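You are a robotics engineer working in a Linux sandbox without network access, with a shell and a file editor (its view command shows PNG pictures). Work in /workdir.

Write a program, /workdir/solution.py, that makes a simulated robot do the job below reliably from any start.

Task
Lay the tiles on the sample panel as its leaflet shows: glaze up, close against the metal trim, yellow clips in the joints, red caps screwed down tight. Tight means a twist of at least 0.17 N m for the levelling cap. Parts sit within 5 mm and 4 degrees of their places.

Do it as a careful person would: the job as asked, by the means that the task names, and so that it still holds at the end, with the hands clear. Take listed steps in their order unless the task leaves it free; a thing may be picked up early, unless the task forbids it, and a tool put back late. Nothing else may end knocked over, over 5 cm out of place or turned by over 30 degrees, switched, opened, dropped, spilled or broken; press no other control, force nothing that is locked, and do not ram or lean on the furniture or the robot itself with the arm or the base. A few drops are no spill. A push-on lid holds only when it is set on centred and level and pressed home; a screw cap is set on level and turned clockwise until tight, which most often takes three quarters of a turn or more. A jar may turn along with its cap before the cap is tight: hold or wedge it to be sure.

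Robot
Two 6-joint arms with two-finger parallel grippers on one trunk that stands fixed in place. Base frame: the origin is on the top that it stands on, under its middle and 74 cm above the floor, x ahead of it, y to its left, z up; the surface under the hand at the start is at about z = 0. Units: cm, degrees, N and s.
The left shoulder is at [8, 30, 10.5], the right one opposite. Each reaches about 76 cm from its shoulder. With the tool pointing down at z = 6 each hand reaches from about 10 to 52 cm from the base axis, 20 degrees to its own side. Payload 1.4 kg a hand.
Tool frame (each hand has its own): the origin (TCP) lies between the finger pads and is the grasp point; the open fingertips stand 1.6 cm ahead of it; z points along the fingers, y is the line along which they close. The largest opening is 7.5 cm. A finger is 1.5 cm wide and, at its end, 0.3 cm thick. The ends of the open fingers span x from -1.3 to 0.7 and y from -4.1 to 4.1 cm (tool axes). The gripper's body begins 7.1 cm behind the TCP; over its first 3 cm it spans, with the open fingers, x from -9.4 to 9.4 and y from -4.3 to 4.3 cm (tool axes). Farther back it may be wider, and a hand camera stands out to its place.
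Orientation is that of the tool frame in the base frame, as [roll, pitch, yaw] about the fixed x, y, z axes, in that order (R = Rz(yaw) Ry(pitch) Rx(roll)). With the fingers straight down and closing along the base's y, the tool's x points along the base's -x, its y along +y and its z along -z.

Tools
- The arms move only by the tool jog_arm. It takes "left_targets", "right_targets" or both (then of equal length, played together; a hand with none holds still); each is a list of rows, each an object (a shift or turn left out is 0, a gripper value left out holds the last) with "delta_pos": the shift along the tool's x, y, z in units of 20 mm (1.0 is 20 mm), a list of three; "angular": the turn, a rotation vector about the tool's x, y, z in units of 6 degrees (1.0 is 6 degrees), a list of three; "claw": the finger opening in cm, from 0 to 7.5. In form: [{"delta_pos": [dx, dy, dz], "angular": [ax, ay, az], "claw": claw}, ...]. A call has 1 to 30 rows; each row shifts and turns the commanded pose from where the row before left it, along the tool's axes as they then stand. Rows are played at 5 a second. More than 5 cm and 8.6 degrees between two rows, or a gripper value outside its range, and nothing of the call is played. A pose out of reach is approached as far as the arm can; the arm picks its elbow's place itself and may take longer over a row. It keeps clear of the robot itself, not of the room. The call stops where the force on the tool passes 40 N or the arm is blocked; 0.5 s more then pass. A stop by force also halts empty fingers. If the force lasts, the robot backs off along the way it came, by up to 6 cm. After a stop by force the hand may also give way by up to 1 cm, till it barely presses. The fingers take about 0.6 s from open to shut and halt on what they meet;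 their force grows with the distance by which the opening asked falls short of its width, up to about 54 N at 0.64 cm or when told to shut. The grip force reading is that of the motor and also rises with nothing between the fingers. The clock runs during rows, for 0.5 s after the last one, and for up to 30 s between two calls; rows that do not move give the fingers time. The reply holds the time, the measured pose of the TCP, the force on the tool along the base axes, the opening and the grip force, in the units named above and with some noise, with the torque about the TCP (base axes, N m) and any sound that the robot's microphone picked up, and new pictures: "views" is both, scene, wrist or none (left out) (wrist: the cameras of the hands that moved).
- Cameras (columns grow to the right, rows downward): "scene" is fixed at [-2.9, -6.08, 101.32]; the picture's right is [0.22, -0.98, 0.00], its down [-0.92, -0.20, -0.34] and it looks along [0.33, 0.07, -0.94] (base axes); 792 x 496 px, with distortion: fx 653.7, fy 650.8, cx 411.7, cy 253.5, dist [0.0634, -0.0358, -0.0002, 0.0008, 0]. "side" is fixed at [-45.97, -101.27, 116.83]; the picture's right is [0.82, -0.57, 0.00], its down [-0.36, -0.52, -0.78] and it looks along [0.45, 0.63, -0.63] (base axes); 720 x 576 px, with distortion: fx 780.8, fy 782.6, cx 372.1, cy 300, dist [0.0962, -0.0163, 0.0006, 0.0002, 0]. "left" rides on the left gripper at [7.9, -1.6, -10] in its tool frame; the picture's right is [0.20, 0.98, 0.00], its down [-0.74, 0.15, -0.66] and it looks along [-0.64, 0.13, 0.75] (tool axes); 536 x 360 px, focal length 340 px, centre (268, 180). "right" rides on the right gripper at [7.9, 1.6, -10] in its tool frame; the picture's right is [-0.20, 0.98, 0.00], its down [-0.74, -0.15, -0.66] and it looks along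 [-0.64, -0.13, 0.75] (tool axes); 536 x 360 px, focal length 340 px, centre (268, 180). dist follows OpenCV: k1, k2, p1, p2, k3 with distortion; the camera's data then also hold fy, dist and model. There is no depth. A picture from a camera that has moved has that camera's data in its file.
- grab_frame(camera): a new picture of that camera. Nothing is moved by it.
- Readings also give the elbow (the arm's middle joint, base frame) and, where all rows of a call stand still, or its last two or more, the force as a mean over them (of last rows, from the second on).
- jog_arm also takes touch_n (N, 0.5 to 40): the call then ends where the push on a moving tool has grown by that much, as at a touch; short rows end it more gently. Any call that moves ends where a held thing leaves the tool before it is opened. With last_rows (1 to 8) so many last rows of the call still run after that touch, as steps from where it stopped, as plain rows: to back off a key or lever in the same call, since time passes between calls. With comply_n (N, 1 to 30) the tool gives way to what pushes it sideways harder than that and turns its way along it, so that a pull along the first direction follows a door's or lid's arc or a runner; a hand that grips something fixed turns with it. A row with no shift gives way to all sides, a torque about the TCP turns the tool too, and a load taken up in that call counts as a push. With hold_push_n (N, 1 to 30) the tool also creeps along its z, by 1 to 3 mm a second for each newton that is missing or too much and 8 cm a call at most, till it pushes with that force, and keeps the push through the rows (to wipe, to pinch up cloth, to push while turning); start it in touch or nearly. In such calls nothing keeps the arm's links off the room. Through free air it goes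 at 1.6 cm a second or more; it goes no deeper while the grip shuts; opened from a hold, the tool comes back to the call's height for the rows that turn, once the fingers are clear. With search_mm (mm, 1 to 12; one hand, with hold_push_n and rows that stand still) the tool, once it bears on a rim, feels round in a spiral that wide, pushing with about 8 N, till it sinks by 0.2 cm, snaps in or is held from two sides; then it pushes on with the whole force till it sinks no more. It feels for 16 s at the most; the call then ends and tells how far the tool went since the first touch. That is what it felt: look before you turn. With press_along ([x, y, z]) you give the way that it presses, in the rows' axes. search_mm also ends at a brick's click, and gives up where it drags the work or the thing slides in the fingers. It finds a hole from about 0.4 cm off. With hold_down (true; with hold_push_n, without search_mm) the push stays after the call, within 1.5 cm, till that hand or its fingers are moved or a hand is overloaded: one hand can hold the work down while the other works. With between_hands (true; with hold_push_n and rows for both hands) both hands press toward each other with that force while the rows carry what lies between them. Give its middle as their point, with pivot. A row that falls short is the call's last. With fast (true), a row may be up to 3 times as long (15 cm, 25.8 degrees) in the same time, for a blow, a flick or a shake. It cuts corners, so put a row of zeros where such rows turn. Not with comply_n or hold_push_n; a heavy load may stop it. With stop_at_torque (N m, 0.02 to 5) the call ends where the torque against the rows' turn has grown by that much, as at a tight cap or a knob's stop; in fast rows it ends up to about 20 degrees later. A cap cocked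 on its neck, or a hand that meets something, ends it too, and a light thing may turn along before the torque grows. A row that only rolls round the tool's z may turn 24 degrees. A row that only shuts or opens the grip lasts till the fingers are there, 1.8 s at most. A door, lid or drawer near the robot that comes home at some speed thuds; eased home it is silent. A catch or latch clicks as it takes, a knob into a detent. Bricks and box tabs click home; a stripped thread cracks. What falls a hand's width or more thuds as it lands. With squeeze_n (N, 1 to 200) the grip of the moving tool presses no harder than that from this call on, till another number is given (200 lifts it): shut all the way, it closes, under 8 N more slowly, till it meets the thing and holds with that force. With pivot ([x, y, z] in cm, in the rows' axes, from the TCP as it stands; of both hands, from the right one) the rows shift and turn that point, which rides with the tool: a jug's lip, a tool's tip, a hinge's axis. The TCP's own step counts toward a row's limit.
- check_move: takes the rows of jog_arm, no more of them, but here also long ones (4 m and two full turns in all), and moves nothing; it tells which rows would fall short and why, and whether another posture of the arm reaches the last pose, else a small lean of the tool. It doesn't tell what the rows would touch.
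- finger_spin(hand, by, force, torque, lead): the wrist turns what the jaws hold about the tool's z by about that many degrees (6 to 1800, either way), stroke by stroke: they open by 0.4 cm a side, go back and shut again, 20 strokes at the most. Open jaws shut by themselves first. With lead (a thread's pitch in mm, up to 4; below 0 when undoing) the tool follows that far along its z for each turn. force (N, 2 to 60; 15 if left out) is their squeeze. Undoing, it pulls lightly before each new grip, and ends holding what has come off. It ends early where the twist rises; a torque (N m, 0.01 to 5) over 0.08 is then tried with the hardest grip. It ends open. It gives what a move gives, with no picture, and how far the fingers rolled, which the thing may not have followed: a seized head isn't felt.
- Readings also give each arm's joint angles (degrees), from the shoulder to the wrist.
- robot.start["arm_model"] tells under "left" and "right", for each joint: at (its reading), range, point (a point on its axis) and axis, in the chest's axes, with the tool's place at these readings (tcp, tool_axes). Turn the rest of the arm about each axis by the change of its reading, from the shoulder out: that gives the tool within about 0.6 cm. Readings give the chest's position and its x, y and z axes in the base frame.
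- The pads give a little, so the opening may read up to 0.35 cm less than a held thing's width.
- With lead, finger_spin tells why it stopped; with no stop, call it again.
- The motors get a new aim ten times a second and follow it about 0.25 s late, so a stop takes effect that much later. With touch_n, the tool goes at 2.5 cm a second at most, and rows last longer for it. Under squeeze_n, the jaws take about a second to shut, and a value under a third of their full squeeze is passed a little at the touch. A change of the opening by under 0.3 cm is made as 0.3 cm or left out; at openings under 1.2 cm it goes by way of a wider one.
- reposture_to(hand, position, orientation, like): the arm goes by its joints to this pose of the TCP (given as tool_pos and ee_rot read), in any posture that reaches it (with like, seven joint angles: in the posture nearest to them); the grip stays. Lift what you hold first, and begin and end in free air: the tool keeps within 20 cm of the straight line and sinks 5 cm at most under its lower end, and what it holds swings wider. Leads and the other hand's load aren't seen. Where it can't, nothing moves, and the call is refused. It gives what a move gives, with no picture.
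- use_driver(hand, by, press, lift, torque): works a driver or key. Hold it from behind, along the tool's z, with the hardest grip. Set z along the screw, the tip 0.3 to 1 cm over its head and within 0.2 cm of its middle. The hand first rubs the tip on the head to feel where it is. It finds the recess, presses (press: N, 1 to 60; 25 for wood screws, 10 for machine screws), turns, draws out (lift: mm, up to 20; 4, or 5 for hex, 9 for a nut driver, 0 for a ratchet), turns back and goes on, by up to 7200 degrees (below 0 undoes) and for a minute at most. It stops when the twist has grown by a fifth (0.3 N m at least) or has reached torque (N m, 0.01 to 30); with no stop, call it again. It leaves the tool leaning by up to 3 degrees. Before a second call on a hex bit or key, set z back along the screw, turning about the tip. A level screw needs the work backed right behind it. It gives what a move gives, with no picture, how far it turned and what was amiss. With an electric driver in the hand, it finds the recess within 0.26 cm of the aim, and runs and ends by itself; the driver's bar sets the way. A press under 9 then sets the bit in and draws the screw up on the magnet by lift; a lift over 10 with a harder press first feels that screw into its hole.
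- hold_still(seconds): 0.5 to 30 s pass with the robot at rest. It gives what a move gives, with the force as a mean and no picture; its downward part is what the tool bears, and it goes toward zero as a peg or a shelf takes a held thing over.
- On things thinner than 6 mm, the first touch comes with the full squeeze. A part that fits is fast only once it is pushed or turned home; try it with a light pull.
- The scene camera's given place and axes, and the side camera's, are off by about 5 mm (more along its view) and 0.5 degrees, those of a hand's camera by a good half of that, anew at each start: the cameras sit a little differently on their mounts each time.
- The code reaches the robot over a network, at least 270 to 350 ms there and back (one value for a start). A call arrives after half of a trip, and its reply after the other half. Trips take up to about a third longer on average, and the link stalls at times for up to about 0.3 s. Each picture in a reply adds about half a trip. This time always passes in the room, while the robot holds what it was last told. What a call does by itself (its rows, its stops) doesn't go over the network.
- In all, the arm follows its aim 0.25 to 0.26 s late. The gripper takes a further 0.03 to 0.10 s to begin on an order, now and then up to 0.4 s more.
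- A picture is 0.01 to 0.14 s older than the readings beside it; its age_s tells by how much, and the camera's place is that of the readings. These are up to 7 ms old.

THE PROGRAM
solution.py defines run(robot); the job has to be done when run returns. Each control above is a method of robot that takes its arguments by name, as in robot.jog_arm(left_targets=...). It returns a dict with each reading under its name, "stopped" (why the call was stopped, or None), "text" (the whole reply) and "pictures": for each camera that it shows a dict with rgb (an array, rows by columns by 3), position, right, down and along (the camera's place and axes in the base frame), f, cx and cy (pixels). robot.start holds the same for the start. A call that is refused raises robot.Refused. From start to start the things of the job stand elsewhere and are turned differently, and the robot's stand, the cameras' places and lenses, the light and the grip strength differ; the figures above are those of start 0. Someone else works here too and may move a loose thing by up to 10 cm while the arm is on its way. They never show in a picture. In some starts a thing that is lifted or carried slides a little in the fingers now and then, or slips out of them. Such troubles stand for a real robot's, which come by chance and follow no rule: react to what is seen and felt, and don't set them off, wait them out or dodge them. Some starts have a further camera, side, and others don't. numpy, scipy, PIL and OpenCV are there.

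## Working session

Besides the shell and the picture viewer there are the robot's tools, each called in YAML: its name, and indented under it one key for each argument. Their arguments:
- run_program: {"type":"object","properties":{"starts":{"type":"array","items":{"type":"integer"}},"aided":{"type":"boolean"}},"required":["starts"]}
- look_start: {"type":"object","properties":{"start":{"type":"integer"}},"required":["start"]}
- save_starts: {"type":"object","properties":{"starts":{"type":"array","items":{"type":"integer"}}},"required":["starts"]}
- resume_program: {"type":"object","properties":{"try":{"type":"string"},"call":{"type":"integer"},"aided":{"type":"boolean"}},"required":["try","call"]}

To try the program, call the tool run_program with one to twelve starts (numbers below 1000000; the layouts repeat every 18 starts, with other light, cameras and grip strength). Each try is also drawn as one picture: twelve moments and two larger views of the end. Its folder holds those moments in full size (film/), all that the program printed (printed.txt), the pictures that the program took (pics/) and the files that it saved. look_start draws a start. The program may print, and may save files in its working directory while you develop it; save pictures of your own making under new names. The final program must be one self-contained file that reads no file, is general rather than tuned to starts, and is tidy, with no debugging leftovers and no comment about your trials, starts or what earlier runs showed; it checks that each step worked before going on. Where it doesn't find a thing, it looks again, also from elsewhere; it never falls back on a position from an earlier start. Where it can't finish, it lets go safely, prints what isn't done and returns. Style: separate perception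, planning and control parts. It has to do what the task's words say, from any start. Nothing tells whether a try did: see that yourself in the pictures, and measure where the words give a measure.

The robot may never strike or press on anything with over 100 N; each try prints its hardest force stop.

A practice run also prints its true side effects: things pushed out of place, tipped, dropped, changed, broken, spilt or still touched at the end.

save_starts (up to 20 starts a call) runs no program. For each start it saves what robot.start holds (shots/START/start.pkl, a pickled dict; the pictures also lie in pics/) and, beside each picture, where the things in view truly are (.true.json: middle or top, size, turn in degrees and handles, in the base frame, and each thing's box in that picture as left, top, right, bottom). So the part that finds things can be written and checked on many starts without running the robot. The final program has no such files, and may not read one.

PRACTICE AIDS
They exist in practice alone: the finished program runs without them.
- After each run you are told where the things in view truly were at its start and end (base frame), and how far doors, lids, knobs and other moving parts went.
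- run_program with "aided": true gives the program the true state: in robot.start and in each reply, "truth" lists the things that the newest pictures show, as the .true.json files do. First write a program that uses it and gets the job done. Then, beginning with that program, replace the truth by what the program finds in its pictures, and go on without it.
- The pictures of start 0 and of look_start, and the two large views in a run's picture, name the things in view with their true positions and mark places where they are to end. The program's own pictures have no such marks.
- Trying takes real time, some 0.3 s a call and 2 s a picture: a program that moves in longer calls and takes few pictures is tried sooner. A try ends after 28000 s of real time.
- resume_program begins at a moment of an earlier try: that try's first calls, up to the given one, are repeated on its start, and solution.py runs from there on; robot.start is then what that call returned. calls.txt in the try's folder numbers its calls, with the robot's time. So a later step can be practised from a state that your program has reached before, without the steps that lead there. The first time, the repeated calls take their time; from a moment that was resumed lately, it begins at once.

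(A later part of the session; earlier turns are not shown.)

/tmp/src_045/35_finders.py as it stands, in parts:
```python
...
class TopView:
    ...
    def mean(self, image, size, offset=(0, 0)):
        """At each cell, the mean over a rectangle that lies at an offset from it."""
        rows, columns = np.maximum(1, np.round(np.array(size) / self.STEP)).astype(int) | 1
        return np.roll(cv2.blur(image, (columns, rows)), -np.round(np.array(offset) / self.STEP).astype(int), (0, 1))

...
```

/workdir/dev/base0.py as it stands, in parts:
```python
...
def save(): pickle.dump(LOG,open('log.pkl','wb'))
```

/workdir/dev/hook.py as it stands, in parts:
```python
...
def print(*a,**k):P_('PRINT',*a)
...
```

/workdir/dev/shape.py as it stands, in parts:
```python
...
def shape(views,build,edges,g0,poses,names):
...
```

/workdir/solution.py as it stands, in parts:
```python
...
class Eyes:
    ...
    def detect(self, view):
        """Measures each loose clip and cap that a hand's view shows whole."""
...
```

View /workdir/dev/last45.png

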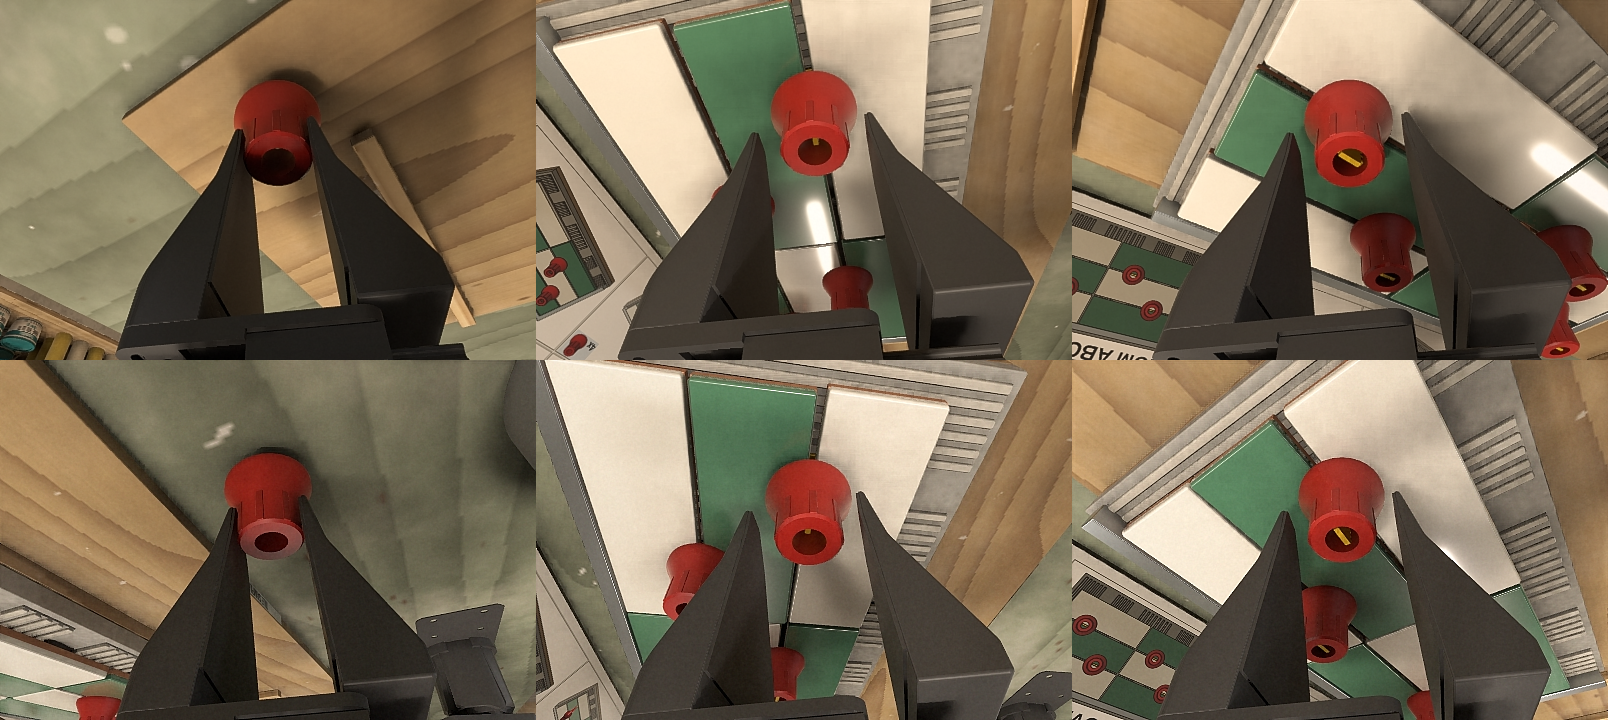

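```bash
cd /workdir && cat > /tmp/stem.py <<'E'
import glob,re,json,numpy as np,cv2
true={1031:(-91,-88,-89),1032:(89,-88,-90),1033:(-93,-88,-90),1034:(None,-89,-89),1035:(88,-88,-90),1036:(88,-87,-89),1037:(-92,-87,-89),1038:(87,-88,-89),1039:(-93,-88,-89),1040:(88,-87,-89),1041:(-93,-88,-89),1042:(None,-88,-90)}
for s,(c,g,w) in true.items():
    f=sorted(glob.glob(f'runs/045_start{s}/pics/*.png'),key=lambda p:int(re.findall(r'(\d+)_',p.split('/')[-1])[0]))
    p=[q for q in f if 'scene' not in q and 'side' not in q][-1]
    d=json.load(open(p[:-4]+'.json'));im=cv2.imread(p)
    def back(uv,z):
        r=np.array(d['along'])+np.outer((uv[:,0]-d['cx'])/d['f'],d['right'])+np.outer((uv[:,1]-d['cy'])/d['f'],d['down'])
        o=np.array(d['position']);return (o+r*((z-o[2])/r[:,2])[:,None])[:,:2]
    K=4;big=cv2.resize(im,None,fx=K,fy=K,interpolation=cv2.INTER_CUBIC);h=cv2.cvtColor(big,cv2.COLOR_BGR2HSV)
    m=((h[...,0]>14)&(h[...,0]<32)&(h[...,1]>170)&(h[...,2]>60)).astype(np.uint8);m[:130*K]=0;m[200*K:]=0;m[:,:240*K]=0;m[:,320*K:]=0
    n,l,st,_=cv2.connectedComponentsWithStats(m)
    if n<2:print(s,'no stem');continue
    v,u=np.nonzero(l==1+st[1:,4].argmax());P=back(np.c_[u,v]/K,7.1);e=np.linalg.eigh(np.cov(P.T))[1][:,1];a=np.degrees(np.arctan2(e[1],e[0]))%180
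    L=cv2.createLineSegmentDetector().detect(cv2.cvtColor(im,cv2.COLOR_BGR2GRAY))[0][:,0];A,B=back(L[:,:2],4.3),back(L[:,2:],4.3)
    an=np.degrees(np.arctan2(*(B-A).T[::-1]))%180;ln=np.hypot(*(L[:,:2]-L[:,2:]).T);ok=(abs(an-90)<9)&(ln>35)
    ref=np.average(an[ok],weights=ln[ok])
    print(s,'seen %+.1f'%(a-ref+((g+w)/2+90)),'true',None if c is None else c%180-90)
E
python /tmp/stem.py; cmp solution.py runs/045_start1042/solution.py && echo "solution.py is the tested file"; grep -n -i "trial\|debug\|#dev\|truth\|open(" solution.py
```

```text
1031 seen +1.2 true -1
1032 seen +4.3 true -1
1033 seen -0.7 true -3
1034 seen +1.1 true None
1035 seen -2.7 true -2
1036 seen -0.6 true -2
1037 seen +5.7 true -2
1038 seen +5.0 true -3
1039 seen -0.6 true -3
1040 seen +3.4 true -2
1041 seen +0.5 true -3
1042 seen -2.3 true None
solution.py is the tested file
```

```bash
cd /workdir && python - <<'E'
s=open('/tmp/stem.py').read()
s=s.replace("    L=cv2.createLine","""    o=np.array(d['position']);M=np.array([d['right'],d['down'],d['along']]);c0=P.mean(0);nrm=np.array([-e[1],e[0]]);nrm*=np.sign((c0-o[:2])@nrm)
    def proj(xy):
        q=(np.concatenate([xy,np.full(xy.shape[:-1]+(1,),7.1)],-1)-o)@M.T;return (q[...,:2]/q[...,2:]*d['f']+(d['cx'],d['cy'])).astype(np.float32)
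    t=(P-c0)@e;t0,t1=np.percentile(t,[12,88]);ts=np.linspace(t0,t1,25);ns=np.linspace(-0.05,0.3,71)
    uv=proj(c0+ts[:,None,None]*e+ns[None,:,None]*nrm);G=cv2.remap(im[...,1].astype(np.float32),uv[...,0],uv[...,1],cv2.INTER_CUBIC)
    gr=np.maximum(-np.gradient(G,axis=1),0)**3;pos=(gr*ns).sum(1)/gr.sum(1)
    from scipy.stats import theilslopes
    k=theilslopes(pos,ts)[0];e2=e+k*nrm;a=np.degrees(np.arctan2(e2[1],e2[0]))%180
    L=cv2.createLine""")
exec(s)
E
```

```text
1031 seen +0.5 true -1
1032 seen -0.2 true -1
1033 seen -1.3 true -3
1034 seen +0.4 true None
1035 seen -4.1 true -2
1036 seen +0.5 true -2
1037 seen +2.5 true -2
1038 seen -1.2 true -3
1039 seen -0.5 true -3
1040 seen -2.7 true -2
1041 seen -1.4 true -3
1042 seen -1.6 true None
```

run_program:
  starts: [1043,1044,1045,1046,1047,1048,24680,135791,602214,871003]

```text
start 1043: the program ran to its end; ended at 1376 s after 622 calls; force stops 0; side effects: none; picture: runs/046_start1043/film.png
truly, at the start (base frame, cm): tile sample panel middle [38.5, 9.5, 2.7], turned -90.0 degrees; green brick tile middle [46.0, 37.0, 2.2], turned -90.0 degrees; white brick tile middle [46.0, -18.0, 2.2], turned -90.0 degrees; white brick tile middle [37.8, -18.0, 2.2], turned -90.0 degrees; green brick tile middle [37.8, 37.0, 2.2], turned -90.0 degrees; green brick tile middle [29.6, 37.0, 2.2], turned -90.0 degrees; white brick tile middle [29.6, -18.0, 2.2], turned -90.0 degrees; levelling clip middle [23.0, 33.5, 2.9], turned -90.0 degrees; levelling clip middle [15.7, 15.0, 2.0], turned 161.0 degrees; levelling clip middle [25.3, 21.8, 2.9], turned 28.0 degrees; levelling clip middle [22.9, 12.0, 2.9], turned -179.0 degrees; levelling cap middle [15.7, 6.5, 1.5], turned 111.0 degrees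; levelling cap middle [23.0, -1.5, 2.4], turned -90.0 degrees; levelling cap middle [23.0, -8.5, 2.4], turned -90.0 degrees; levelling cap middle [20.5, -17.0, 2.4], turned -162.0 degrees; tile sample kit board middle [34.5, 9.5, 0.9], turned -90.0 degrees
truly, at the end (base frame, cm): tile sample panel middle [38.7, 9.5, 2.7], turned -90.0 degrees; green brick tile middle [44.7, 17.2, 3.9], turned -90.0 degrees; white brick tile middle [44.7, 2.2, 3.9], turned -90.0 degrees; white brick tile middle [34.0, 2.1, 3.9], turned -90.0 degrees; green brick tile middle [34.0, 17.2, 3.9], turned -90.0 degrees; green brick tile middle [39.5, 2.1, 3.9], turned -88.0 degrees; white brick tile middle [39.5, 17.2, 3.9], turned -89.0 degrees; levelling clip middle [36.8, 14.2, 5.1], turned 87.0 degrees; levelling clip middle [36.9, -1.1, 5.1], turned -93.0 degrees; levelling clip middle [42.0, 4.9, 5.1], turned -92.0 degrees; levelling clip middle [42.1, 20.2, 5.1], turned 88.0 degrees; levelling cap middle [36.8, 14.2, 5.8], turned 119.0 degrees; levelling cap middle [42.1, 20.2, 5.8], turned -114.0 degrees; levelling cap middle [36.9, -1.1, 5.8], turned -34.0 degrees; levelling cap middle [42.0, 4.9, 5.8], turned -145.0 degrees; wax tin middle [23.0, 73.5, 1.0], turned -90.0 degrees
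Setback: the left arm stopped: stopped in row 6 (left hand): the held thing left the tool; the commanded pose is now the measured one.
All tiles, clips and caps are in place.

start 1044: the program ran to its end; ended at 1402 s after 646 calls; force stops 0; side effects: none; picture: runs/046_start1044/film.png
truly, at the start (base frame, cm): tile sample panel middle [38.5, 9.5, 2.7], turned -90.0 degrees; green brick tile middle [46.0, 37.0, 2.2], turned -90.0 degrees; white brick tile middle [46.0, -18.0, 2.2], turned -90.0 degrees; white brick tile middle [37.8, -18.0, 2.2], turned -90.0 degrees; green brick tile middle [37.8, 37.0, 2.2], turned -90.0 degrees; green brick tile middle [29.6, 37.0, 2.2], turned -90.0 degrees; white brick tile middle [29.6, -18.0, 2.2], turned -90.0 degrees; levelling clip middle [19.6, 35.0, 2.9], turned 61.0 degrees; levelling clip middle [23.0, 27.5, 2.9], turned -90.0 degrees; levelling clip middle [24.2, 22.5, 2.9], turned -28.0 degrees; levelling clip middle [17.9, 17.9, 2.5], turned 113.0 degrees; levelling cap middle [18.3, 5.3, 2.1], turned -112.0 degrees; levelling cap middle [18.7, -2.3, 2.2], turned -138.0 degrees; levelling cap middle [23.0, -8.5, 2.4], turned -90.0 degrees; levelling cap middle [11.9, -15.2, 1.5], turned 164.0 degrees; tile sample kit board middle [34.5, 9.5, 0.9], turned -90.0 degrees
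truly, at the end (base frame, cm): tile sample panel middle [38.7, 9.5, 2.7], turned -90.0 degrees; green brick tile middle [44.7, 17.2, 3.9], turned -90.0 degrees; white brick tile middle [44.7, 2.0, 3.9], turned -90.0 degrees; white brick tile middle [34.2, 2.2, 3.9], turned -90.0 degrees; green brick tile middle [34.0, 17.2, 3.9], turned -90.0 degrees; green brick tile middle [39.5, 2.1, 3.9], turned -89.0 degrees; white brick tile middle [39.4, 17.2, 3.9], turned -89.0 degrees; levelling clip middle [42.1, 4.9, 5.1], turned -92.0 degrees; levelling clip middle [36.9, -1.1, 5.1], turned -93.0 degrees; levelling clip middle [42.1, 20.2, 5.1], turned -92.0 degrees; levelling clip middle [36.8, 14.2, 5.1], turned 87.0 degrees; levelling cap middle [42.1, 20.2, 5.8], turned -136.0 degrees; levelling cap middle [36.8, 14.2, 5.8], turned -116.0 degrees; levelling cap middle [36.9, -1.1, 5.8], turned -90.0 degrees; levelling cap middle [42.1, 4.9, 5.8], turned -179.0 degrees; wax tin middle [23.0, 73.5, 1.0], turned -90.0 degrees
Setback: the cap is not where it was.
Setback: the cap is not where it was.
All tiles, clips and caps are in place.

start 1045: the program ran to its end; ended at 1321 s after 612 calls; force stops 0; side effects: none; picture: runs/046_start1045/film.png
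truly, at the start (base frame, cm): tile sample panel middle [38.5, 9.5, 2.7], turned -90.0 degrees; green brick tile middle [46.0, 37.0, 2.2], turned -90.0 degrees; white brick tile middle [46.0, -18.0, 2.2], turned -90.0 degrees; white brick tile middle [37.8, -18.0, 2.2], turned -90.0 degrees; green brick tile middle [37.8, 37.0, 2.2], turned -90.0 degrees; green brick tile middle [29.6, 37.0, 2.2], turned -90.0 degrees; white brick tile middle [29.6, -18.0, 2.2], turned -90.0 degrees; levelling clip middle [22.6, 39.0, 2.9], turned 128.0 degrees; levelling clip middle [21.8, 31.0, 2.9], turned 168.0 degrees; levelling clip middle [15.2, 14.6, 2.0], turned 4.0 degrees; levelling clip middle [21.6, 14.3, 2.9], turned -166.0 degrees; levelling cap middle [21.6, 7.6, 2.4], turned 87.0 degrees; levelling cap middle [18.8, -2.7, 2.2], turned -149.0 degrees; levelling cap middle [23.3, -9.4, 2.4], turned 8.0 degrees; levelling cap middle [7.8, -9.5, 1.5], turned -79.0 degrees; tile sample kit board middle [34.5, 9.5, 0.9], turned -90.0 degrees
truly, at the end (base frame, cm): tile sample panel middle [38.7, 9.5, 2.7], turned -90.0 degrees; green brick tile middle [44.8, 17.2, 3.9], turned -90.0 degrees; white brick tile middle [44.8, 2.1, 3.9], turned -90.0 degrees; white brick tile middle [34.2, 2.1, 3.9], turned -91.0 degrees; green brick tile middle [34.1, 17.1, 3.9], turned -90.0 degrees; green brick tile middle [39.6, 2.1, 3.9], turned -88.0 degrees; white brick tile middle [39.5, 17.1, 3.9], turned -89.0 degrees; levelling clip middle [36.9, -1.2, 5.1], turned 86.0 degrees; levelling clip middle [36.9, 14.1, 5.1], turned 87.0 degrees; levelling clip middle [42.1, 4.8, 5.1], turned -92.0 degrees; levelling clip middle [42.1, 20.1, 5.1], turned 88.0 degrees; levelling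 cap middle [42.1, 20.1, 5.8], turned 107.0 degrees; levelling cap middle [36.9, 14.1, 5.8], turned -160.0 degrees; levelling cap middle [42.1, 4.8, 5.8], turned 3.0 degrees; levelling cap middle [36.9, -1.2, 5.8], turned -145.0 degrees; wax tin middle [23.0, 73.5, 1.0], turned -90.0 degrees
All tiles, clips and caps are in place.

start 1046: the program ran to its end; ended at 1480 s after 699 calls; force stops 0; side effects: none; picture: runs/046_start1046/film.png
truly, at the start (base frame, cm): tile sample panel middle [38.5, 9.5, 2.7], turned -90.0 degrees; green brick tile middle [46.0, 37.0, 2.2], turned -90.0 degrees; white brick tile middle [46.0, -18.0, 2.2], turned -90.0 degrees; white brick tile middle [37.8, -18.0, 2.2], turned -90.0 degrees; green brick tile middle [37.8, 37.0, 2.2], turned -90.0 degrees; green brick tile middle [29.6, 37.0, 2.2], turned -90.0 degrees; white brick tile middle [29.6, -18.0, 2.2], turned -90.0 degrees; levelling clip middle [17.4, 32.1, 2.4], turned -74.0 degrees; levelling clip middle [17.1, 26.1, 2.4], turned -42.0 degrees; levelling clip middle [23.0, 21.5, 2.9], turned -90.0 degrees; levelling clip middle [15.3, 15.8, 0.9], turned 166.0 degrees; levelling cap middle [18.7, 4.6, 2.2], turned -8.0 degrees; levelling cap middle [9.1, -0.6, 1.5], turned -15.0 degrees; levelling cap middle [20.0, -13.5, 2.4], turned -135.0 degrees; levelling cap middle [23.1, -22.3, 2.4], turned 25.0 degrees; tile sample kit board middle [34.5, 9.5, 0.9], turned -90.0 degrees
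truly, at the end (base frame, cm): tile sample panel middle [38.7, 9.5, 2.7], turned -90.0 degrees; green brick tile middle [44.7, 17.2, 3.9], turned -90.0 degrees; white brick tile middle [44.6, 2.0, 3.9], turned -89.0 degrees; white brick tile middle [34.0, 1.8, 3.9], turned -89.0 degrees; green brick tile middle [34.2, 17.2, 3.9], turned -90.0 degrees; green brick tile middle [39.3, 2.1, 3.9], turned -87.0 degrees; white brick tile middle [39.5, 17.2, 3.9], turned -89.0 degrees; levelling clip middle [42.1, 20.2, 5.1], turned -92.0 degrees; levelling clip middle [36.9, 14.2, 5.1], turned -93.0 degrees; levelling clip middle [41.9, 4.9, 5.1], turned -91.0 degrees; levelling clip middle [36.8, -1.1, 5.1], turned -93.0 degrees; levelling cap middle [36.9, 14.2, 5.8], turned -9.0 degrees; levelling cap middle [42.1, 20.2, 5.8], turned -57.0 degrees; levelling cap middle [41.9, 4.9, 5.8], turned -119.0 degrees; levelling cap middle [36.8, -1.1, 5.8], turned -23.0 degrees; wax tin middle [23.0, 73.5, 1.0], turned -90.0 degrees
Setback: the clip of row 1, left does not come to its place.
All tiles, clips and caps are in place.

start 1047: the program ran to its end; ended at 1428 s after 643 calls; force stops 0; side effects: none; picture: runs/046_start1047/film.png
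truly, at the start (base frame, cm): tile sample panel middle [38.5, 9.5, 2.7], turned -90.0 degrees; green brick tile middle [46.0, 37.0, 2.2], turned -90.0 degrees; white brick tile middle [46.0, -18.0, 2.2], turned -90.0 degrees; white brick tile middle [37.8, -18.0, 2.2], turned -90.0 degrees; green brick tile middle [37.8, 37.0, 2.2], turned -90.0 degrees; green brick tile middle [29.6, 37.0, 2.2], turned -90.0 degrees; white brick tile middle [29.6, -18.0, 2.2], turned -90.0 degrees; levelling clip middle [17.3, 38.7, 2.0], turned 64.0 degrees; levelling clip middle [23.1, 33.3, 2.9], turned 113.0 degrees; levelling clip middle [12.4, 12.6, 2.0], turned -143.0 degrees; levelling clip middle [24.4, 19.6, 2.9], turned -164.0 degrees; levelling cap middle [21.4, 5.8, 2.4], turned 149.0 degrees; levelling cap middle [23.0, -1.5, 2.4], turned -90.0 degrees; levelling cap middle [20.7, -7.8, 2.4], turned 35.0 degrees; levelling cap middle [9.7, -6.2, 1.5], turned 56.0 degrees; tile sample kit board middle [34.5, 9.5, 0.9], turned -90.0 degrees
truly, at the end (base frame, cm): tile sample panel middle [38.7, 9.5, 2.7], turned -90.0 degrees; green brick tile middle [44.7, 17.2, 3.9], turned -90.0 degrees; white brick tile middle [44.5, 2.1, 3.9], turned -89.0 degrees; white brick tile middle [34.0, 2.0, 3.9], turned -89.0 degrees; green brick tile middle [39.3, 2.1, 3.9], turned -87.0 degrees; green brick tile middle [34.0, 17.2, 3.9], turned -90.0 degrees; white brick tile middle [39.5, 17.2, 3.9], turned -89.0 degrees; levelling clip middle [36.7, -1.1, 5.1], turned -92.0 degrees; levelling clip middle [36.9, 14.2, 5.1], turned 87.0 degrees; levelling clip middle [42.1, 20.2, 5.1], turned -92.0 degrees; levelling clip middle [41.8, 4.9, 5.1], turned 89.0 degrees; levelling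 cap middle [36.9, 14.2, 5.8], turned 87.0 degrees; levelling cap middle [41.8, 4.9, 5.8], turned -99.0 degrees; levelling cap middle [36.7, -1.1, 5.8], turned -11.0 degrees; levelling cap middle [42.1, 20.2, 5.8], turned 89.0 degrees; wax tin middle [23.0, 73.5, 1.0], turned -90.0 degrees
All tiles, clips and caps are in place.

start 1048: the program ran to its end; ended at 1337 s after 619 calls; force stops 0; side effects: none; picture: runs/046_start1048/film.png
truly, at the start (base frame, cm): tile sample panel middle [38.5, 9.5, 2.7], turned -90.0 degrees; green brick tile middle [46.0, 37.0, 2.2], turned -90.0 degrees; white brick tile middle [46.0, -18.0, 2.2], turned -90.0 degrees; white brick tile middle [37.8, -18.0, 2.2], turned -90.0 degrees; green brick tile middle [37.8, 37.0, 2.2], turned -90.0 degrees; green brick tile middle [29.6, 37.0, 2.2], turned -90.0 degrees; white brick tile middle [29.6, -18.0, 2.2], turned -90.0 degrees; levelling clip middle [22.0, 37.3, 2.9], turned -85.0 degrees; levelling clip middle [18.1, 24.9, 2.6], turned -119.0 degrees; levelling clip middle [13.2, 16.4, 2.0], turned 173.0 degrees; levelling clip middle [23.0, 15.5, 2.9], turned -90.0 degrees; levelling cap middle [18.7, 3.9, 2.2], turned 112.0 degrees; levelling cap middle [8.3, 6.2, 1.5], turned 72.0 degrees; levelling cap middle [15.1, -4.9, 1.5], turned -100.0 degrees; levelling cap middle [7.6, -9.3, 1.5], turned -78.0 degrees; tile sample kit board middle [34.5, 9.5, 0.9], turned -90.0 degrees
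truly, at the end (base frame, cm): tile sample panel middle [38.7, 9.5, 2.7], turned -90.0 degrees; green brick tile middle [44.7, 17.2, 3.9], turned -90.0 degrees; white brick tile middle [44.6, 2.2, 3.9], turned -89.0 degrees; white brick tile middle [34.1, 1.8, 3.9], turned -90.0 degrees; green brick tile middle [34.1, 17.2, 3.9], turned -90.0 degrees; green brick tile middle [39.4, 2.1, 3.9], turned -88.0 degrees; white brick tile middle [39.4, 17.2, 3.9], turned -89.0 degrees; levelling clip middle [36.8, -1.2, 5.1], turned 88.0 degrees; levelling clip middle [36.8, 14.2, 5.1], turned -93.0 degrees; levelling clip middle [42.0, 20.2, 5.1], turned 88.0 degrees; levelling clip middle [41.9, 4.9, 5.1], turned -91.0 degrees; levelling cap middle [41.9, 4.9, 5.8], turned 127.0 degrees; levelling cap middle [42.0, 20.2, 5.8], turned 51.0 degrees; levelling cap middle [36.8, 14.2, 5.8], turned -108.0 degrees; levelling cap middle [36.8, -1.2, 5.8], turned -160.0 degrees; wax tin middle [23.0, 73.5, 1.0], turned -90.0 degrees
All tiles, clips and caps are in place.

start 24680: the program ran to its end; ended at 1410 s after 659 calls; force stops 0; side effects: none; picture: runs/046_start24680/film.png
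truly, at the start (base frame, cm): tile sample panel middle [38.5, 9.5, 2.7], turned -90.0 degrees; green brick tile middle [46.0, 37.0, 2.2], turned -90.0 degrees; white brick tile middle [46.0, -18.0, 2.2], turned -90.0 degrees; white brick tile middle [37.8, -18.0, 2.2], turned -90.0 degrees; green brick tile middle [37.8, 37.0, 2.2], turned -90.0 degrees; green brick tile middle [29.6, 37.0, 2.2], turned -90.0 degrees; white brick tile middle [29.6, -18.0, 2.2], turned -90.0 degrees; levelling clip middle [17.4, 32.1, 2.4], turned -74.0 degrees; levelling clip middle [17.1, 26.1, 2.4], turned -42.0 degrees; levelling clip middle [23.0, 21.5, 2.9], turned -90.0 degrees; levelling clip middle [15.3, 15.8, 0.9], turned 166.0 degrees; levelling cap middle [18.7, 4.6, 2.2], turned -8.0 degrees; levelling cap middle [9.1, -0.6, 1.5], turned -15.0 degrees; levelling cap middle [20.0, -13.5, 2.4], turned -135.0 degrees; levelling cap middle [23.1, -22.3, 2.4], turned 25.0 degrees; tile sample kit board middle [34.5, 9.5, 0.9], turned -90.0 degrees
truly, at the end (base frame, cm): tile sample panel middle [38.7, 9.5, 2.7], turned -90.0 degrees; green brick tile middle [44.7, 17.2, 3.9], turned -90.0 degrees; white brick tile middle [44.6, 2.2, 3.9], turned -89.0 degrees; white brick tile middle [34.1, 1.8, 3.9], turned -89.0 degrees; green brick tile middle [34.1, 17.2, 3.9], turned -90.0 degrees; green brick tile middle [39.4, 2.0, 3.9], turned -88.0 degrees; white brick tile middle [39.5, 17.2, 3.9], turned -89.0 degrees; levelling clip middle [36.9, 14.2, 5.1], turned -93.0 degrees; levelling clip middle [42.1, 20.2, 5.1], turned -92.0 degrees; levelling clip middle [41.9, 4.9, 5.1], turned -91.0 degrees; levelling clip middle [36.9, -1.2, 5.1], turned 88.0 degrees;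 levelling cap middle [42.1, 20.2, 5.8], turned -53.0 degrees; levelling cap middle [36.9, 14.2, 5.8], turned -55.0 degrees; levelling cap middle [41.9, 4.9, 5.8], turned -117.0 degrees; levelling cap middle [36.9, -1.2, 5.8], turned 43.0 degrees; wax tin middle [23.0, 73.5, 1.0], turned -90.0 degrees
All tiles, clips and caps are in place.

start 135791: the program ran to its end; ended at 1369 s after 612 calls; force stops 0; side effects: none; picture: runs/046_start135791/film.png
truly, at the start (base frame, cm): tile sample panel middle [38.5, 9.5, 2.7], turned -90.0 degrees; green brick tile middle [46.0, 37.0, 2.2], turned -90.0 degrees; white brick tile middle [46.0, -18.0, 2.2], turned -90.0 degrees; white brick tile middle [37.8, -18.0, 2.2], turned -90.0 degrees; green brick tile middle [37.8, 37.0, 2.2], turned -90.0 degrees; green brick tile middle [29.6, 37.0, 2.2], turned -90.0 degrees; white brick tile middle [29.6, -18.0, 2.2], turned -90.0 degrees; levelling clip middle [23.0, 33.5, 2.9], turned -90.0 degrees; levelling clip middle [15.7, 15.0, 2.0], turned 161.0 degrees; levelling clip middle [25.3, 21.8, 2.9], turned 28.0 degrees; levelling clip middle [22.9, 12.0, 2.9], turned -179.0 degrees; levelling cap middle [15.7, 6.5, 1.5], turned 111.0 degrees; levelling cap middle [23.0, -1.5, 2.4], turned -90.0 degrees; levelling cap middle [23.0, -8.5, 2.4], turned -90.0 degrees; levelling cap middle [20.5, -17.0, 2.4], turned -162.0 degrees; tile sample kit board middle [34.5, 9.5, 0.9], turned -90.0 degrees
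truly, at the end (base frame, cm): tile sample panel middle [38.6, 9.5, 2.7], turned -90.0 degrees; green brick tile middle [44.7, 17.2, 3.9], turned -90.0 degrees; white brick tile middle [44.6, 2.1, 3.9], turned -89.0 degrees; white brick tile middle [34.0, 2.0, 3.9], turned -90.0 degrees; green brick tile middle [34.2, 17.2, 3.9], turned -90.0 degrees; green brick tile middle [39.4, 2.1, 3.9], turned -88.0 degrees; white brick tile middle [39.5, 17.2, 3.9], turned -89.0 degrees; levelling clip middle [36.9, 14.2, 5.1], turned 87.0 degrees; levelling clip middle [36.8, -1.1, 5.1], turned -93.0 degrees; levelling clip middle [41.9, 4.9, 5.1], turned -92.0 degrees; levelling clip middle [42.1, 20.2, 5.1], turned 88.0 degrees; levelling cap middle [36.9, 14.2, 5.8], turned 134.0 degrees; levelling cap middle [42.1, 20.2, 5.8], turned -112.0 degrees; levelling cap middle [36.8, -1.1, 5.8], turned 128.0 degrees; levelling cap middle [41.9, 4.9, 5.8], turned -144.0 degrees; wax tin middle [23.0, 73.5, 1.0], turned -90.0 degrees
All tiles, clips and caps are in place.

start 602214: the program ran to its end; ended at 1341 s after 624 calls; force stops 0; side effects: none; picture: runs/046_start602214/film.png
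truly, at the start (base frame, cm): tile sample panel middle [38.5, 4.5, 2.7], turned -90.0 degrees; green brick tile middle [46.0, 32.0, 2.2], turned -90.0 degrees; white brick tile middle [46.0, -23.0, 2.2], turned -90.0 degrees; white brick tile middle [37.8, -23.0, 2.2], turned -90.0 degrees; green brick tile middle [37.8, 32.0, 2.2], turned -90.0 degrees; green brick tile middle [29.6, 32.0, 2.2], turned -90.0 degrees; white brick tile middle [29.6, -23.0, 2.2], turned -90.0 degrees; levelling clip middle [17.6, 33.9, 2.5], turned -38.0 degrees; levelling clip middle [20.6, 28.9, 2.9], turned 79.0 degrees; levelling clip middle [20.4, 15.4, 2.9], turned -173.0 degrees; levelling clip middle [12.8, 9.9, 2.0], turned -179.0 degrees; levelling cap middle [23.0, 0.5, 2.4], turned -90.0 degrees; levelling cap middle [11.0, -0.9, 1.5], turned 111.0 degrees; levelling cap middle [18.0, -12.3, 2.0], turned -90.0 degrees; levelling cap middle [20.5, -23.1, 2.4], turned -122.0 degrees; tile sample kit board middle [34.5, 4.5, 0.9], turned -90.0 degrees
truly, at the end (base frame, cm): tile sample panel middle [38.6, 4.5, 2.7], turned -90.0 degrees; green brick tile middle [44.7, 12.2, 3.9], turned -90.0 degrees; white brick tile middle [44.6, -2.8, 3.9], turned -89.0 degrees; white brick tile middle [39.4, 12.2, 3.9], turned -89.0 degrees; green brick tile middle [34.1, 12.2, 3.9], turned -90.0 degrees; green brick tile middle [39.3, -3.0, 3.9], turned -89.0 degrees; white brick tile middle [34.0, -3.0, 3.9], turned -90.0 degrees; levelling clip middle [42.0, 15.2, 5.1], turned -92.0 degrees; levelling clip middle [36.9, 9.2, 5.1], turned -93.0 degrees; levelling clip middle [41.9, -0.1, 5.1], turned 89.0 degrees; levelling clip middle [36.7, -6.2, 5.1], turned 88.0 degrees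; levelling cap middle [42.0, 15.2, 5.8], turned -154.0 degrees; levelling cap middle [36.9, 9.2, 5.8], turned 93.0 degrees; levelling cap middle [41.9, -0.1, 5.8], turned -63.0 degrees; levelling cap middle [36.7, -6.2, 5.8], turned -161.0 degrees; wax tin middle [23.0, 68.5, 1.0], turned -90.0 degrees
Setback: the clip is not where it was.
All tiles, clips and caps are in place.

start 871003: the program ran to its end; ended at 1395 s after 648 calls; force stops 0; side effects: none; picture: runs/046_start871003/film.png
truly, at the start (base frame, cm): tile sample panel middle [38.5, 9.5, 2.7], turned -90.0 degrees; green brick tile middle [46.0, 37.0, 2.2], turned -90.0 degrees; white brick tile middle [46.0, -18.0, 2.2], turned -90.0 degrees; white brick tile middle [37.8, -18.0, 2.2], turned -90.0 degrees; green brick tile middle [37.8, 37.0, 2.2], turned -90.0 degrees; green brick tile middle [29.6, 37.0, 2.2], turned -90.0 degrees; white brick tile middle [29.6, -18.0, 2.2], turned -90.0 degrees; levelling clip middle [22.6, 39.0, 2.9], turned 128.0 degrees; levelling clip middle [21.8, 31.0, 2.9], turned 168.0 degrees; levelling clip middle [15.2, 14.6, 2.0], turned 4.0 degrees; levelling clip middle [21.6, 14.3, 2.9], turned -166.0 degrees; levelling cap middle [21.6, 7.6, 2.4], turned 87.0 degrees; levelling cap middle [18.8, -2.7, 2.2], turned -149.0 degrees; levelling cap middle [23.3, -9.4, 2.4], turned 8.0 degrees; levelling cap middle [7.8, -9.5, 1.5], turned -79.0 degrees; tile sample kit board middle [34.5, 9.5, 0.9], turned -90.0 degrees
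truly, at the end (base frame, cm): tile sample panel middle [38.7, 9.5, 2.7], turned -90.0 degrees; green brick tile middle [44.7, 17.2, 3.9], turned -90.0 degrees; white brick tile middle [44.6, 2.1, 3.9], turned -89.0 degrees; white brick tile middle [32.7, 1.9, 3.9], turned -84.0 degrees; green brick tile middle [34.2, 17.2, 3.9], turned -90.0 degrees; green brick tile middle [39.4, 2.1, 3.9], turned -88.0 degrees; white brick tile middle [39.5, 17.2, 3.9], turned -89.0 degrees; levelling clip middle [36.8, -1.1, 5.1], turned 87.0 degrees; levelling clip middle [36.9, 14.2, 5.1], turned 87.0 degrees; levelling clip middle [41.9, 4.9, 5.1], turned -92.0 degrees; levelling clip middle [42.1, 20.2, 5.1], turned 88.0 degrees; levelling cap middle [42.1, 20.2, 5.8], turned 106.0 degrees; levelling cap middle [36.8, -1.1, 5.8], turned 149.0 degrees; levelling cap middle [41.9, 4.9, 5.8], turned 11.0 degrees; levelling cap middle [36.9, 14.2, 5.8], turned -124.0 degrees; wax tin middle [23.0, 73.5, 1.0], turned -90.0 degrees
All tiles, clips and caps are in place.
```

```bash
cd /workdir; python - <<'E'
import glob,re
from PIL import Image,ImageDraw
f=sorted(glob.glob('/workdir/runs/046_start871003/pics/*.png'),key=lambda p:int(re.findall(r'(\d+)_',p.split('/')[-1])[0]))
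f=[p for p in f if 'side' not in p][-30:]
m=Image.new('RGB',(6*320,5*215))
for i,p in enumerate(f):
    im=Image.open(p).convert('RGB').resize((320,215));ImageDraw.Draw(im).text((3,3),p.split('/')[-1],fill='yellow');m.paste(im,(i%6*320,i//6*215))
m.save('/workdir/dev/f871003.png')
E
sed -n 260,485p src/40_state.py
```

```text
    def look(self, arm, learn_mount=False):
        """A hand's view, posed on the bench. Measures the part in the hand and the panel on the way."""
        picture = self.link.picture(arm.hand)
        if learn_mount:
            self.learn_mount(arm, picture)
        view = View(picture, arm.opening)
        view.pose = self.mounts[arm.hand]
        view.mask_gripper(np.eye(4))
        if arm.load is not None:
            self.measure_load(arm, view)
        self.calibration.arrive(arm.hand, arm.reading)
        view.pose = arm.tool @ self.mounts[arm.hand]
        view.shows_panel = self.measure_panel(arm, view)
        if arm.load is not None:
            arm.load.pose = view.pose @ inv(self.mounts[arm.hand]) @ arm.in_hand
        return view

    def measure_load(self, arm, view):
        kind = arm.load.kind
        edges, doubt = part_edges(kind), self.HELD_SPREAD[kind.shape]
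        fit = fit_part(view, kind, arm.in_hand, doubt, reach=8)
        if fit.share < 0.85 or kind.shape == "tile":
            steps = step_grid((2.4, 0.2), None, (0.8, 0.2), None, (16 * DEG, 2 * DEG), None)
            start = search_edges(view, edges, arm.in_hand, steps)
            other = fit_part(view, kind, start, doubt, reach=6)
            fit = other if other.merit > fit.merit + 12 else fit
        if fit.share < 0.5 or fit.agreed < 15:
            raise Setback(f"the {kind.name} is not seen in the hand")
        arm.in_hand = fit.pose
        view.load_fit = fit  #dev

    def open_edges(self, view, pose):
        """The edges of the panel that nothing hides if it has this pose."""
        blockers, edges = self.bench.blockers(panel=pose), []
        for points, directions, cue in panel_edges(view, pose):
            keep = ~hidden(view.pose[:3, 3], apply(pose, points), blockers)
            edges.append((points[keep], directions[keep], cue))
        return edges

    def measure_panel(self, arm, view):
        """Fits the panel if enough of it shows, and corrects the calibration and the view's pose."""
        calibration, former = self.calibration, self.bench.panel
        if arm.load is not None:
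            arm.load.pose = arm.tool @ arm.in_hand
        shown = sum(view.shows(apply(former, edge[0])).sum() for edge in self.open_edges(view, former))
        if shown < 30:
            return False
        slopes = calibration.slopes(arm.hand, arm.angles)
        expected = calibration.expected_spread(slopes)
        wide = expected + spread(1.0, 1.5 * DEG)

        def fit_from(start, doubt):
            return fit_edges([view], self.open_edges, former, doubt, start=start)

        def merit(fit):
            return fit.merit - 2 * min(calibration.surprise(slopes, fit.pose), 35)

        fits = [fit_from(former, expected)]
        for aside in (0.25, -0.25, 0.5, -0.5):
            if max(fit.share for fit in fits) < 0.9 and shown >= 70:
                fits.append(fit_from(former @ make_pose(aside * EY), expected + spread(0.2, 0.2 * DEG)))
        if max(fit.share for fit in fits) < 0.9 and shown >= 70:
            steps = step_grid((1.2, 0.3), (1.6, 0.08), None, None, None, None)
            fits.append(fit_from(search_edges(view, self.open_edges, former, steps, span=2), wide))
        if max(fit.share for fit in fits) < 0.8 and shown >= 70:
            parts = [apply(part.pose, piece) for part in self.bench.parts if not part.loose
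                     for piece in part.kind.pieces]
            start = search_panel(view, former, view.cover(parts, 4))
            fits += [] if start is None else [fit_from(start, wide)]
        best = max(fits, key=merit)
        slide = self.slide(view, best.pose, expected)
        if abs(slide) > 0.25:
            best = fit_from(best.pose @ make_pose(slide * EX), wide)
        view.panel_fit = best  #dev
        if best.share < 0.62 + 0.25 * np.exp(-best.agreed / 60) or best.agreed < (25 if best is fits[0] else 60):
            return False
        if calibration.surprise(slopes, best.pose) > 30:
            calibration.doubt_panel(1.0, 3 * DEG)
        calibration.absorb(arm.hand, arm.angles, slopes, fit_from(best.pose, calibration.expected_spread(slopes)))
        self.bench.carry_along(former)
        view.pose = arm.tool @ self.mounts[arm.hand]
        return True

    def slide(self, view, pose, expected):
        """How far along its ribs the panel lies from a fitted pose. The ribs themselves do not tell,
        and the trim's two rims look alike."""
        slides, way, former = np.arange(-3.5, 3.5, 0.04), pose[:3, 0], self.bench.panel
        blockers = self.bench.blockers(panel=pose)
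        scores = slide_scores(view, pose, slides, blockers)
        for part in self.bench.parts:
            if part.kind.shape == "tile" and part.slot is not None and part.slot.done:
                scores += glaze_scores(view, part.kind, pose @ inv(former) @ part.pose, way, slides, blockers)
        offsets = slides + (pose - former)[:3, 3] @ way
        return slides[np.argmax(scores - np.minimum(offsets ** 2 / (way @ expected[:3, :3] @ way), 12))]

    def shown_share(self, view, part, pose=None):
        """How much of a part's outline lies in the free part of the view."""
        pose = part.pose if pose is None else pose
        points = apply(pose, np.vstack([edge[0] for edge in part_edges(part.kind)(view, pose)]))
        return (view.shows(points) & ~hidden(view.pose[:3, 3], points, self.bench.blockers(part))).mean()

    def settled(self, view, part, fit):
        """The fit with the part flat on the face under it, if that suits the picture as well."""
        level = min(self.bench.levels_near(fit.pose, part.kind, part), key=lambda level: abs(level - fit.pose[2, 3]))
        if tilt_of(fit.pose) > (3 if part.kind.shape == "tile" else 9) * DEG or abs(level - fit.pose[2, 3]) > 0.7:
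            return fit
        flat = flat_pose(view.on_level(view.project(fit.pose[:3, 3]), level), yaw_of(fit.pose))
        doubt = spread((0.5, 0.5, 0.03 if view.shows_panel else 0.1), np.array([0.3, 0.3, 5]) * DEG)
        other = fit_part(view, part.kind, flat, doubt, self.bench.blockers(part), reach=4)
        return other if other.agreed >= 0.85 * fit.agreed else fit

    def measure(self, view, part):
        """Measures a loose part that is about where it is thought to be."""
        blockers, within = self.bench.blockers(part), 0.75 if part.sure else 2.0
        turn = None if part.kind is CAP else (6 * DEG, 1.5 * DEG) if part.sure else (10 * DEG, 2 * DEG)
        start, steps = part.pose, step_grid(*[(within, 0.15 if part.sure else 0.2)] * 2, None, None, None, turn)
        if part.kind.shape == "tile" and not part.sure:
            start, steps = self.bench.resting_steps(part, steps)
        start = search_edges(view, part_edges(part.kind, blockers), start, steps, blockers)
        fit = fit_part(view, part.kind, start, spread((0.5, 0.5, 0.3), np.array([3, 3, 5]) * DEG), blockers)
        fit = self.settled(view, part, fit)
        view.part_fit = fit  #dev
        least = 0.72 if part.kind.shape == "tile" else 0.6
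        if fit.share < least or fit.agreed < 25 or self.bench.taken(part.kind, fit.pose[:3, 3]):
            return False
        part.pose, part.sure = fit.pose, True
        return True

    def locate(self, view, part, within):
        """Measures a part that stands level on the panel, up to so far along the panel's axes from
        where it is thought to be. Gives the deviations that remain along these axes."""
        blockers, axes = self.bench.blockers(part), np.kron(np.eye(2), self.bench.panel[:3, :3])
        turn = None if part.kind is CAP else (6 * DEG, 1.5 * DEG)
        steps = step_grid(*[(distance, 0.12) for distance in within], None, None, turn) @ axes.T
        doubt = axes @ spread(0.02 + 0.7 * np.array(within), np.array([0.1, 0.1, 5]) * DEG) @ axes.T
        starts = part.pose, search_edges(view, part_edges(part.kind, blockers), part.pose, steps, blockers)
        fit = max((fit_part(view, part.kind, start, doubt, blockers, reach=5, noise=1.9) for start in starts),
                  key=lambda fit: fit.merit)
        view.part_fit = fit  #dev
        if fit.share < (0.45 if part.kind.shape == "tile" else 0.55) or fit.agreed < 12:
            return np.full(3, np.inf)
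        part.pose = flat_pose(np.r_[fit.pose[:2, 3], (fit if within[2] else part).pose[2, 3]], yaw_of(fit.pose))
        return np.sqrt(np.diag(axes.T @ fit.covariance @ axes)[:3])

    def unexplained(self, view, kind, margin):
        """The kind's colour in the view, without the parts that are laid or held."""
        mask = colour_mask(view, kind)
        for part in self.bench.parts:
            if part.kind is kind and not part.loose:
                mask &= ~silhouette(view, kind, part.pose, margin)
        return mask

    def grounded(self, view, place):
        """Follows the ray through a place to 1.3 cm over the face under it. Gives that face's point."""
        pixel = view.project(place)
        for level in (TILE_TOP, RIB_TOP, RACK_TOP, BOARD_TOP, 0.0):
            place = view.on_level(pixel, level + 1.3)
            if self.bench.heights(place) > level - 0.3:
                break
        return place - 1.3 * EZ

    def detect(self, view):
        """Measures each loose clip and cap that a hand's view shows whole."""
        for kind in (CLIP, CAP):
            for patch, place, area in blobs(view, self.unexplained(view, kind, 6), 2.0):
                if not (1.5 < area < 40 and norm(place - view.pose[:3, 3]) < 27 and self.bench.in_work_area(place)):
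                    continue
                place = self.grounded(view, place)
                near = min(self.bench.loose(kind), key=lambda part: norm(part.middle - place), default=None)
                near = near if near is not None and norm((near.middle - place)[:2]) < 3 else Part(kind, np.eye(4))
                fit, quality = fit_blob(view, kind, patch, place[2], self.bench.blockers(near))
                if quality > 0.78 and self.shown_share(view, near, fit.pose) > 0.8:
                    self.bench.note(kind, self.settled(view, near, fit).pose, True)

    def scene(self, picture, arms):
        view = View(picture)
        for arm in arms:
            view.free[view.cover(arm.hulls())] = 0
        return view

    def find_panel(self, view, anew):
        """Takes the panel's pose from the scene picture, anew or if it is clearly no longer where it was."""
        pose, quality = find_panel(view)
        former = self.bench.panel
        if anew and quality < 0.2:
            raise Setback("the panel is not seen")
        if anew or quality > 0.3 and norm(apply(pose, PANEL_MIDDLE) - apply(former, PANEL_MIDDLE)) > 2.5:
            self.calibration.place_panel(pose)
            self.bench.carry_along(former)

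    def find_loose_parts(self, view):
        """Makes the list of loose parts agree with the scene picture."""
        bench, found = self.bench, []
        for kind in KINDS:
            missing = kind.count - sum(part.kind is kind and not part.loose for part in bench.parts)
            poses = itertools.islice(self.sightings(view, kind), missing + (kind.shape != "tile"))
            seen = [bench.note(kind, pose, False) for pose in poses]
            found += seen + [part for part in bench.loose(kind) if part not in seen][:max(0, missing - len(set(seen)))]
        bench.parts = [part for part in bench.parts if part in found or not part.loose]

    def sightings(self, view, kind):
        """Rough poses of what may be loose parts of a kind, the likeliest first."""
        return self.loose_tiles(view, kind) if kind.shape == "tile" else self.loose_patches(view, kind)

    def loose_tiles(self, view, kind):
        def likelihood(places):
            expected = np.any([norm(places - part.middle[:2], axis=-1) < 10 for part in self.bench.loose(kind)], 0)
            return (1 + 0.6 * expected) * self.bench.in_work_area(places) * (1 - self.bench.taken(kind, places))

        for pose in find_tiles(view, kind, likelihood):
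            if self.bench.on_rack(Part(kind, pose)):
                yield pose
                continue
            known = min(self.bench.loose(kind), key=lambda part: norm(part.middle - pose[:3, 3]), default=None)
            known = known if known is not None and norm((known.middle - pose[:3, 3])[:2]) < 2.2 else None
            level = np.percentile(self.bench.heights(apply(pose, footprint(kind)), known), 96)
            glaze = view.on_level(view.project(pose[:3, 3] + TILE[2] * EZ), level + TILE[2])
            yield make_pose(glaze - TILE[2] * EZ, pose[:3, :3])

    def loose_patches(self, view, kind):
        places = [self.grounded(view, place) for _, place, area in blobs(view, self.unexplained(view, kind, 4), 1.5)
                  if 2.2 < area < 30 and self.bench.in_work_area(place)]
        laid = [part.middle for part in self.bench.parts if part.kind is kind and part.slot is not None]
        places = [place for place in places if all(norm((place - middle)[:2]) > 3 for middle in laid)]
        in_front = apply(self.bench.board, PANEL_MIDDLE - 12 * EX)
        return map(make_pose, sorted(places, key=lambda place: norm(place - in_front)))
```

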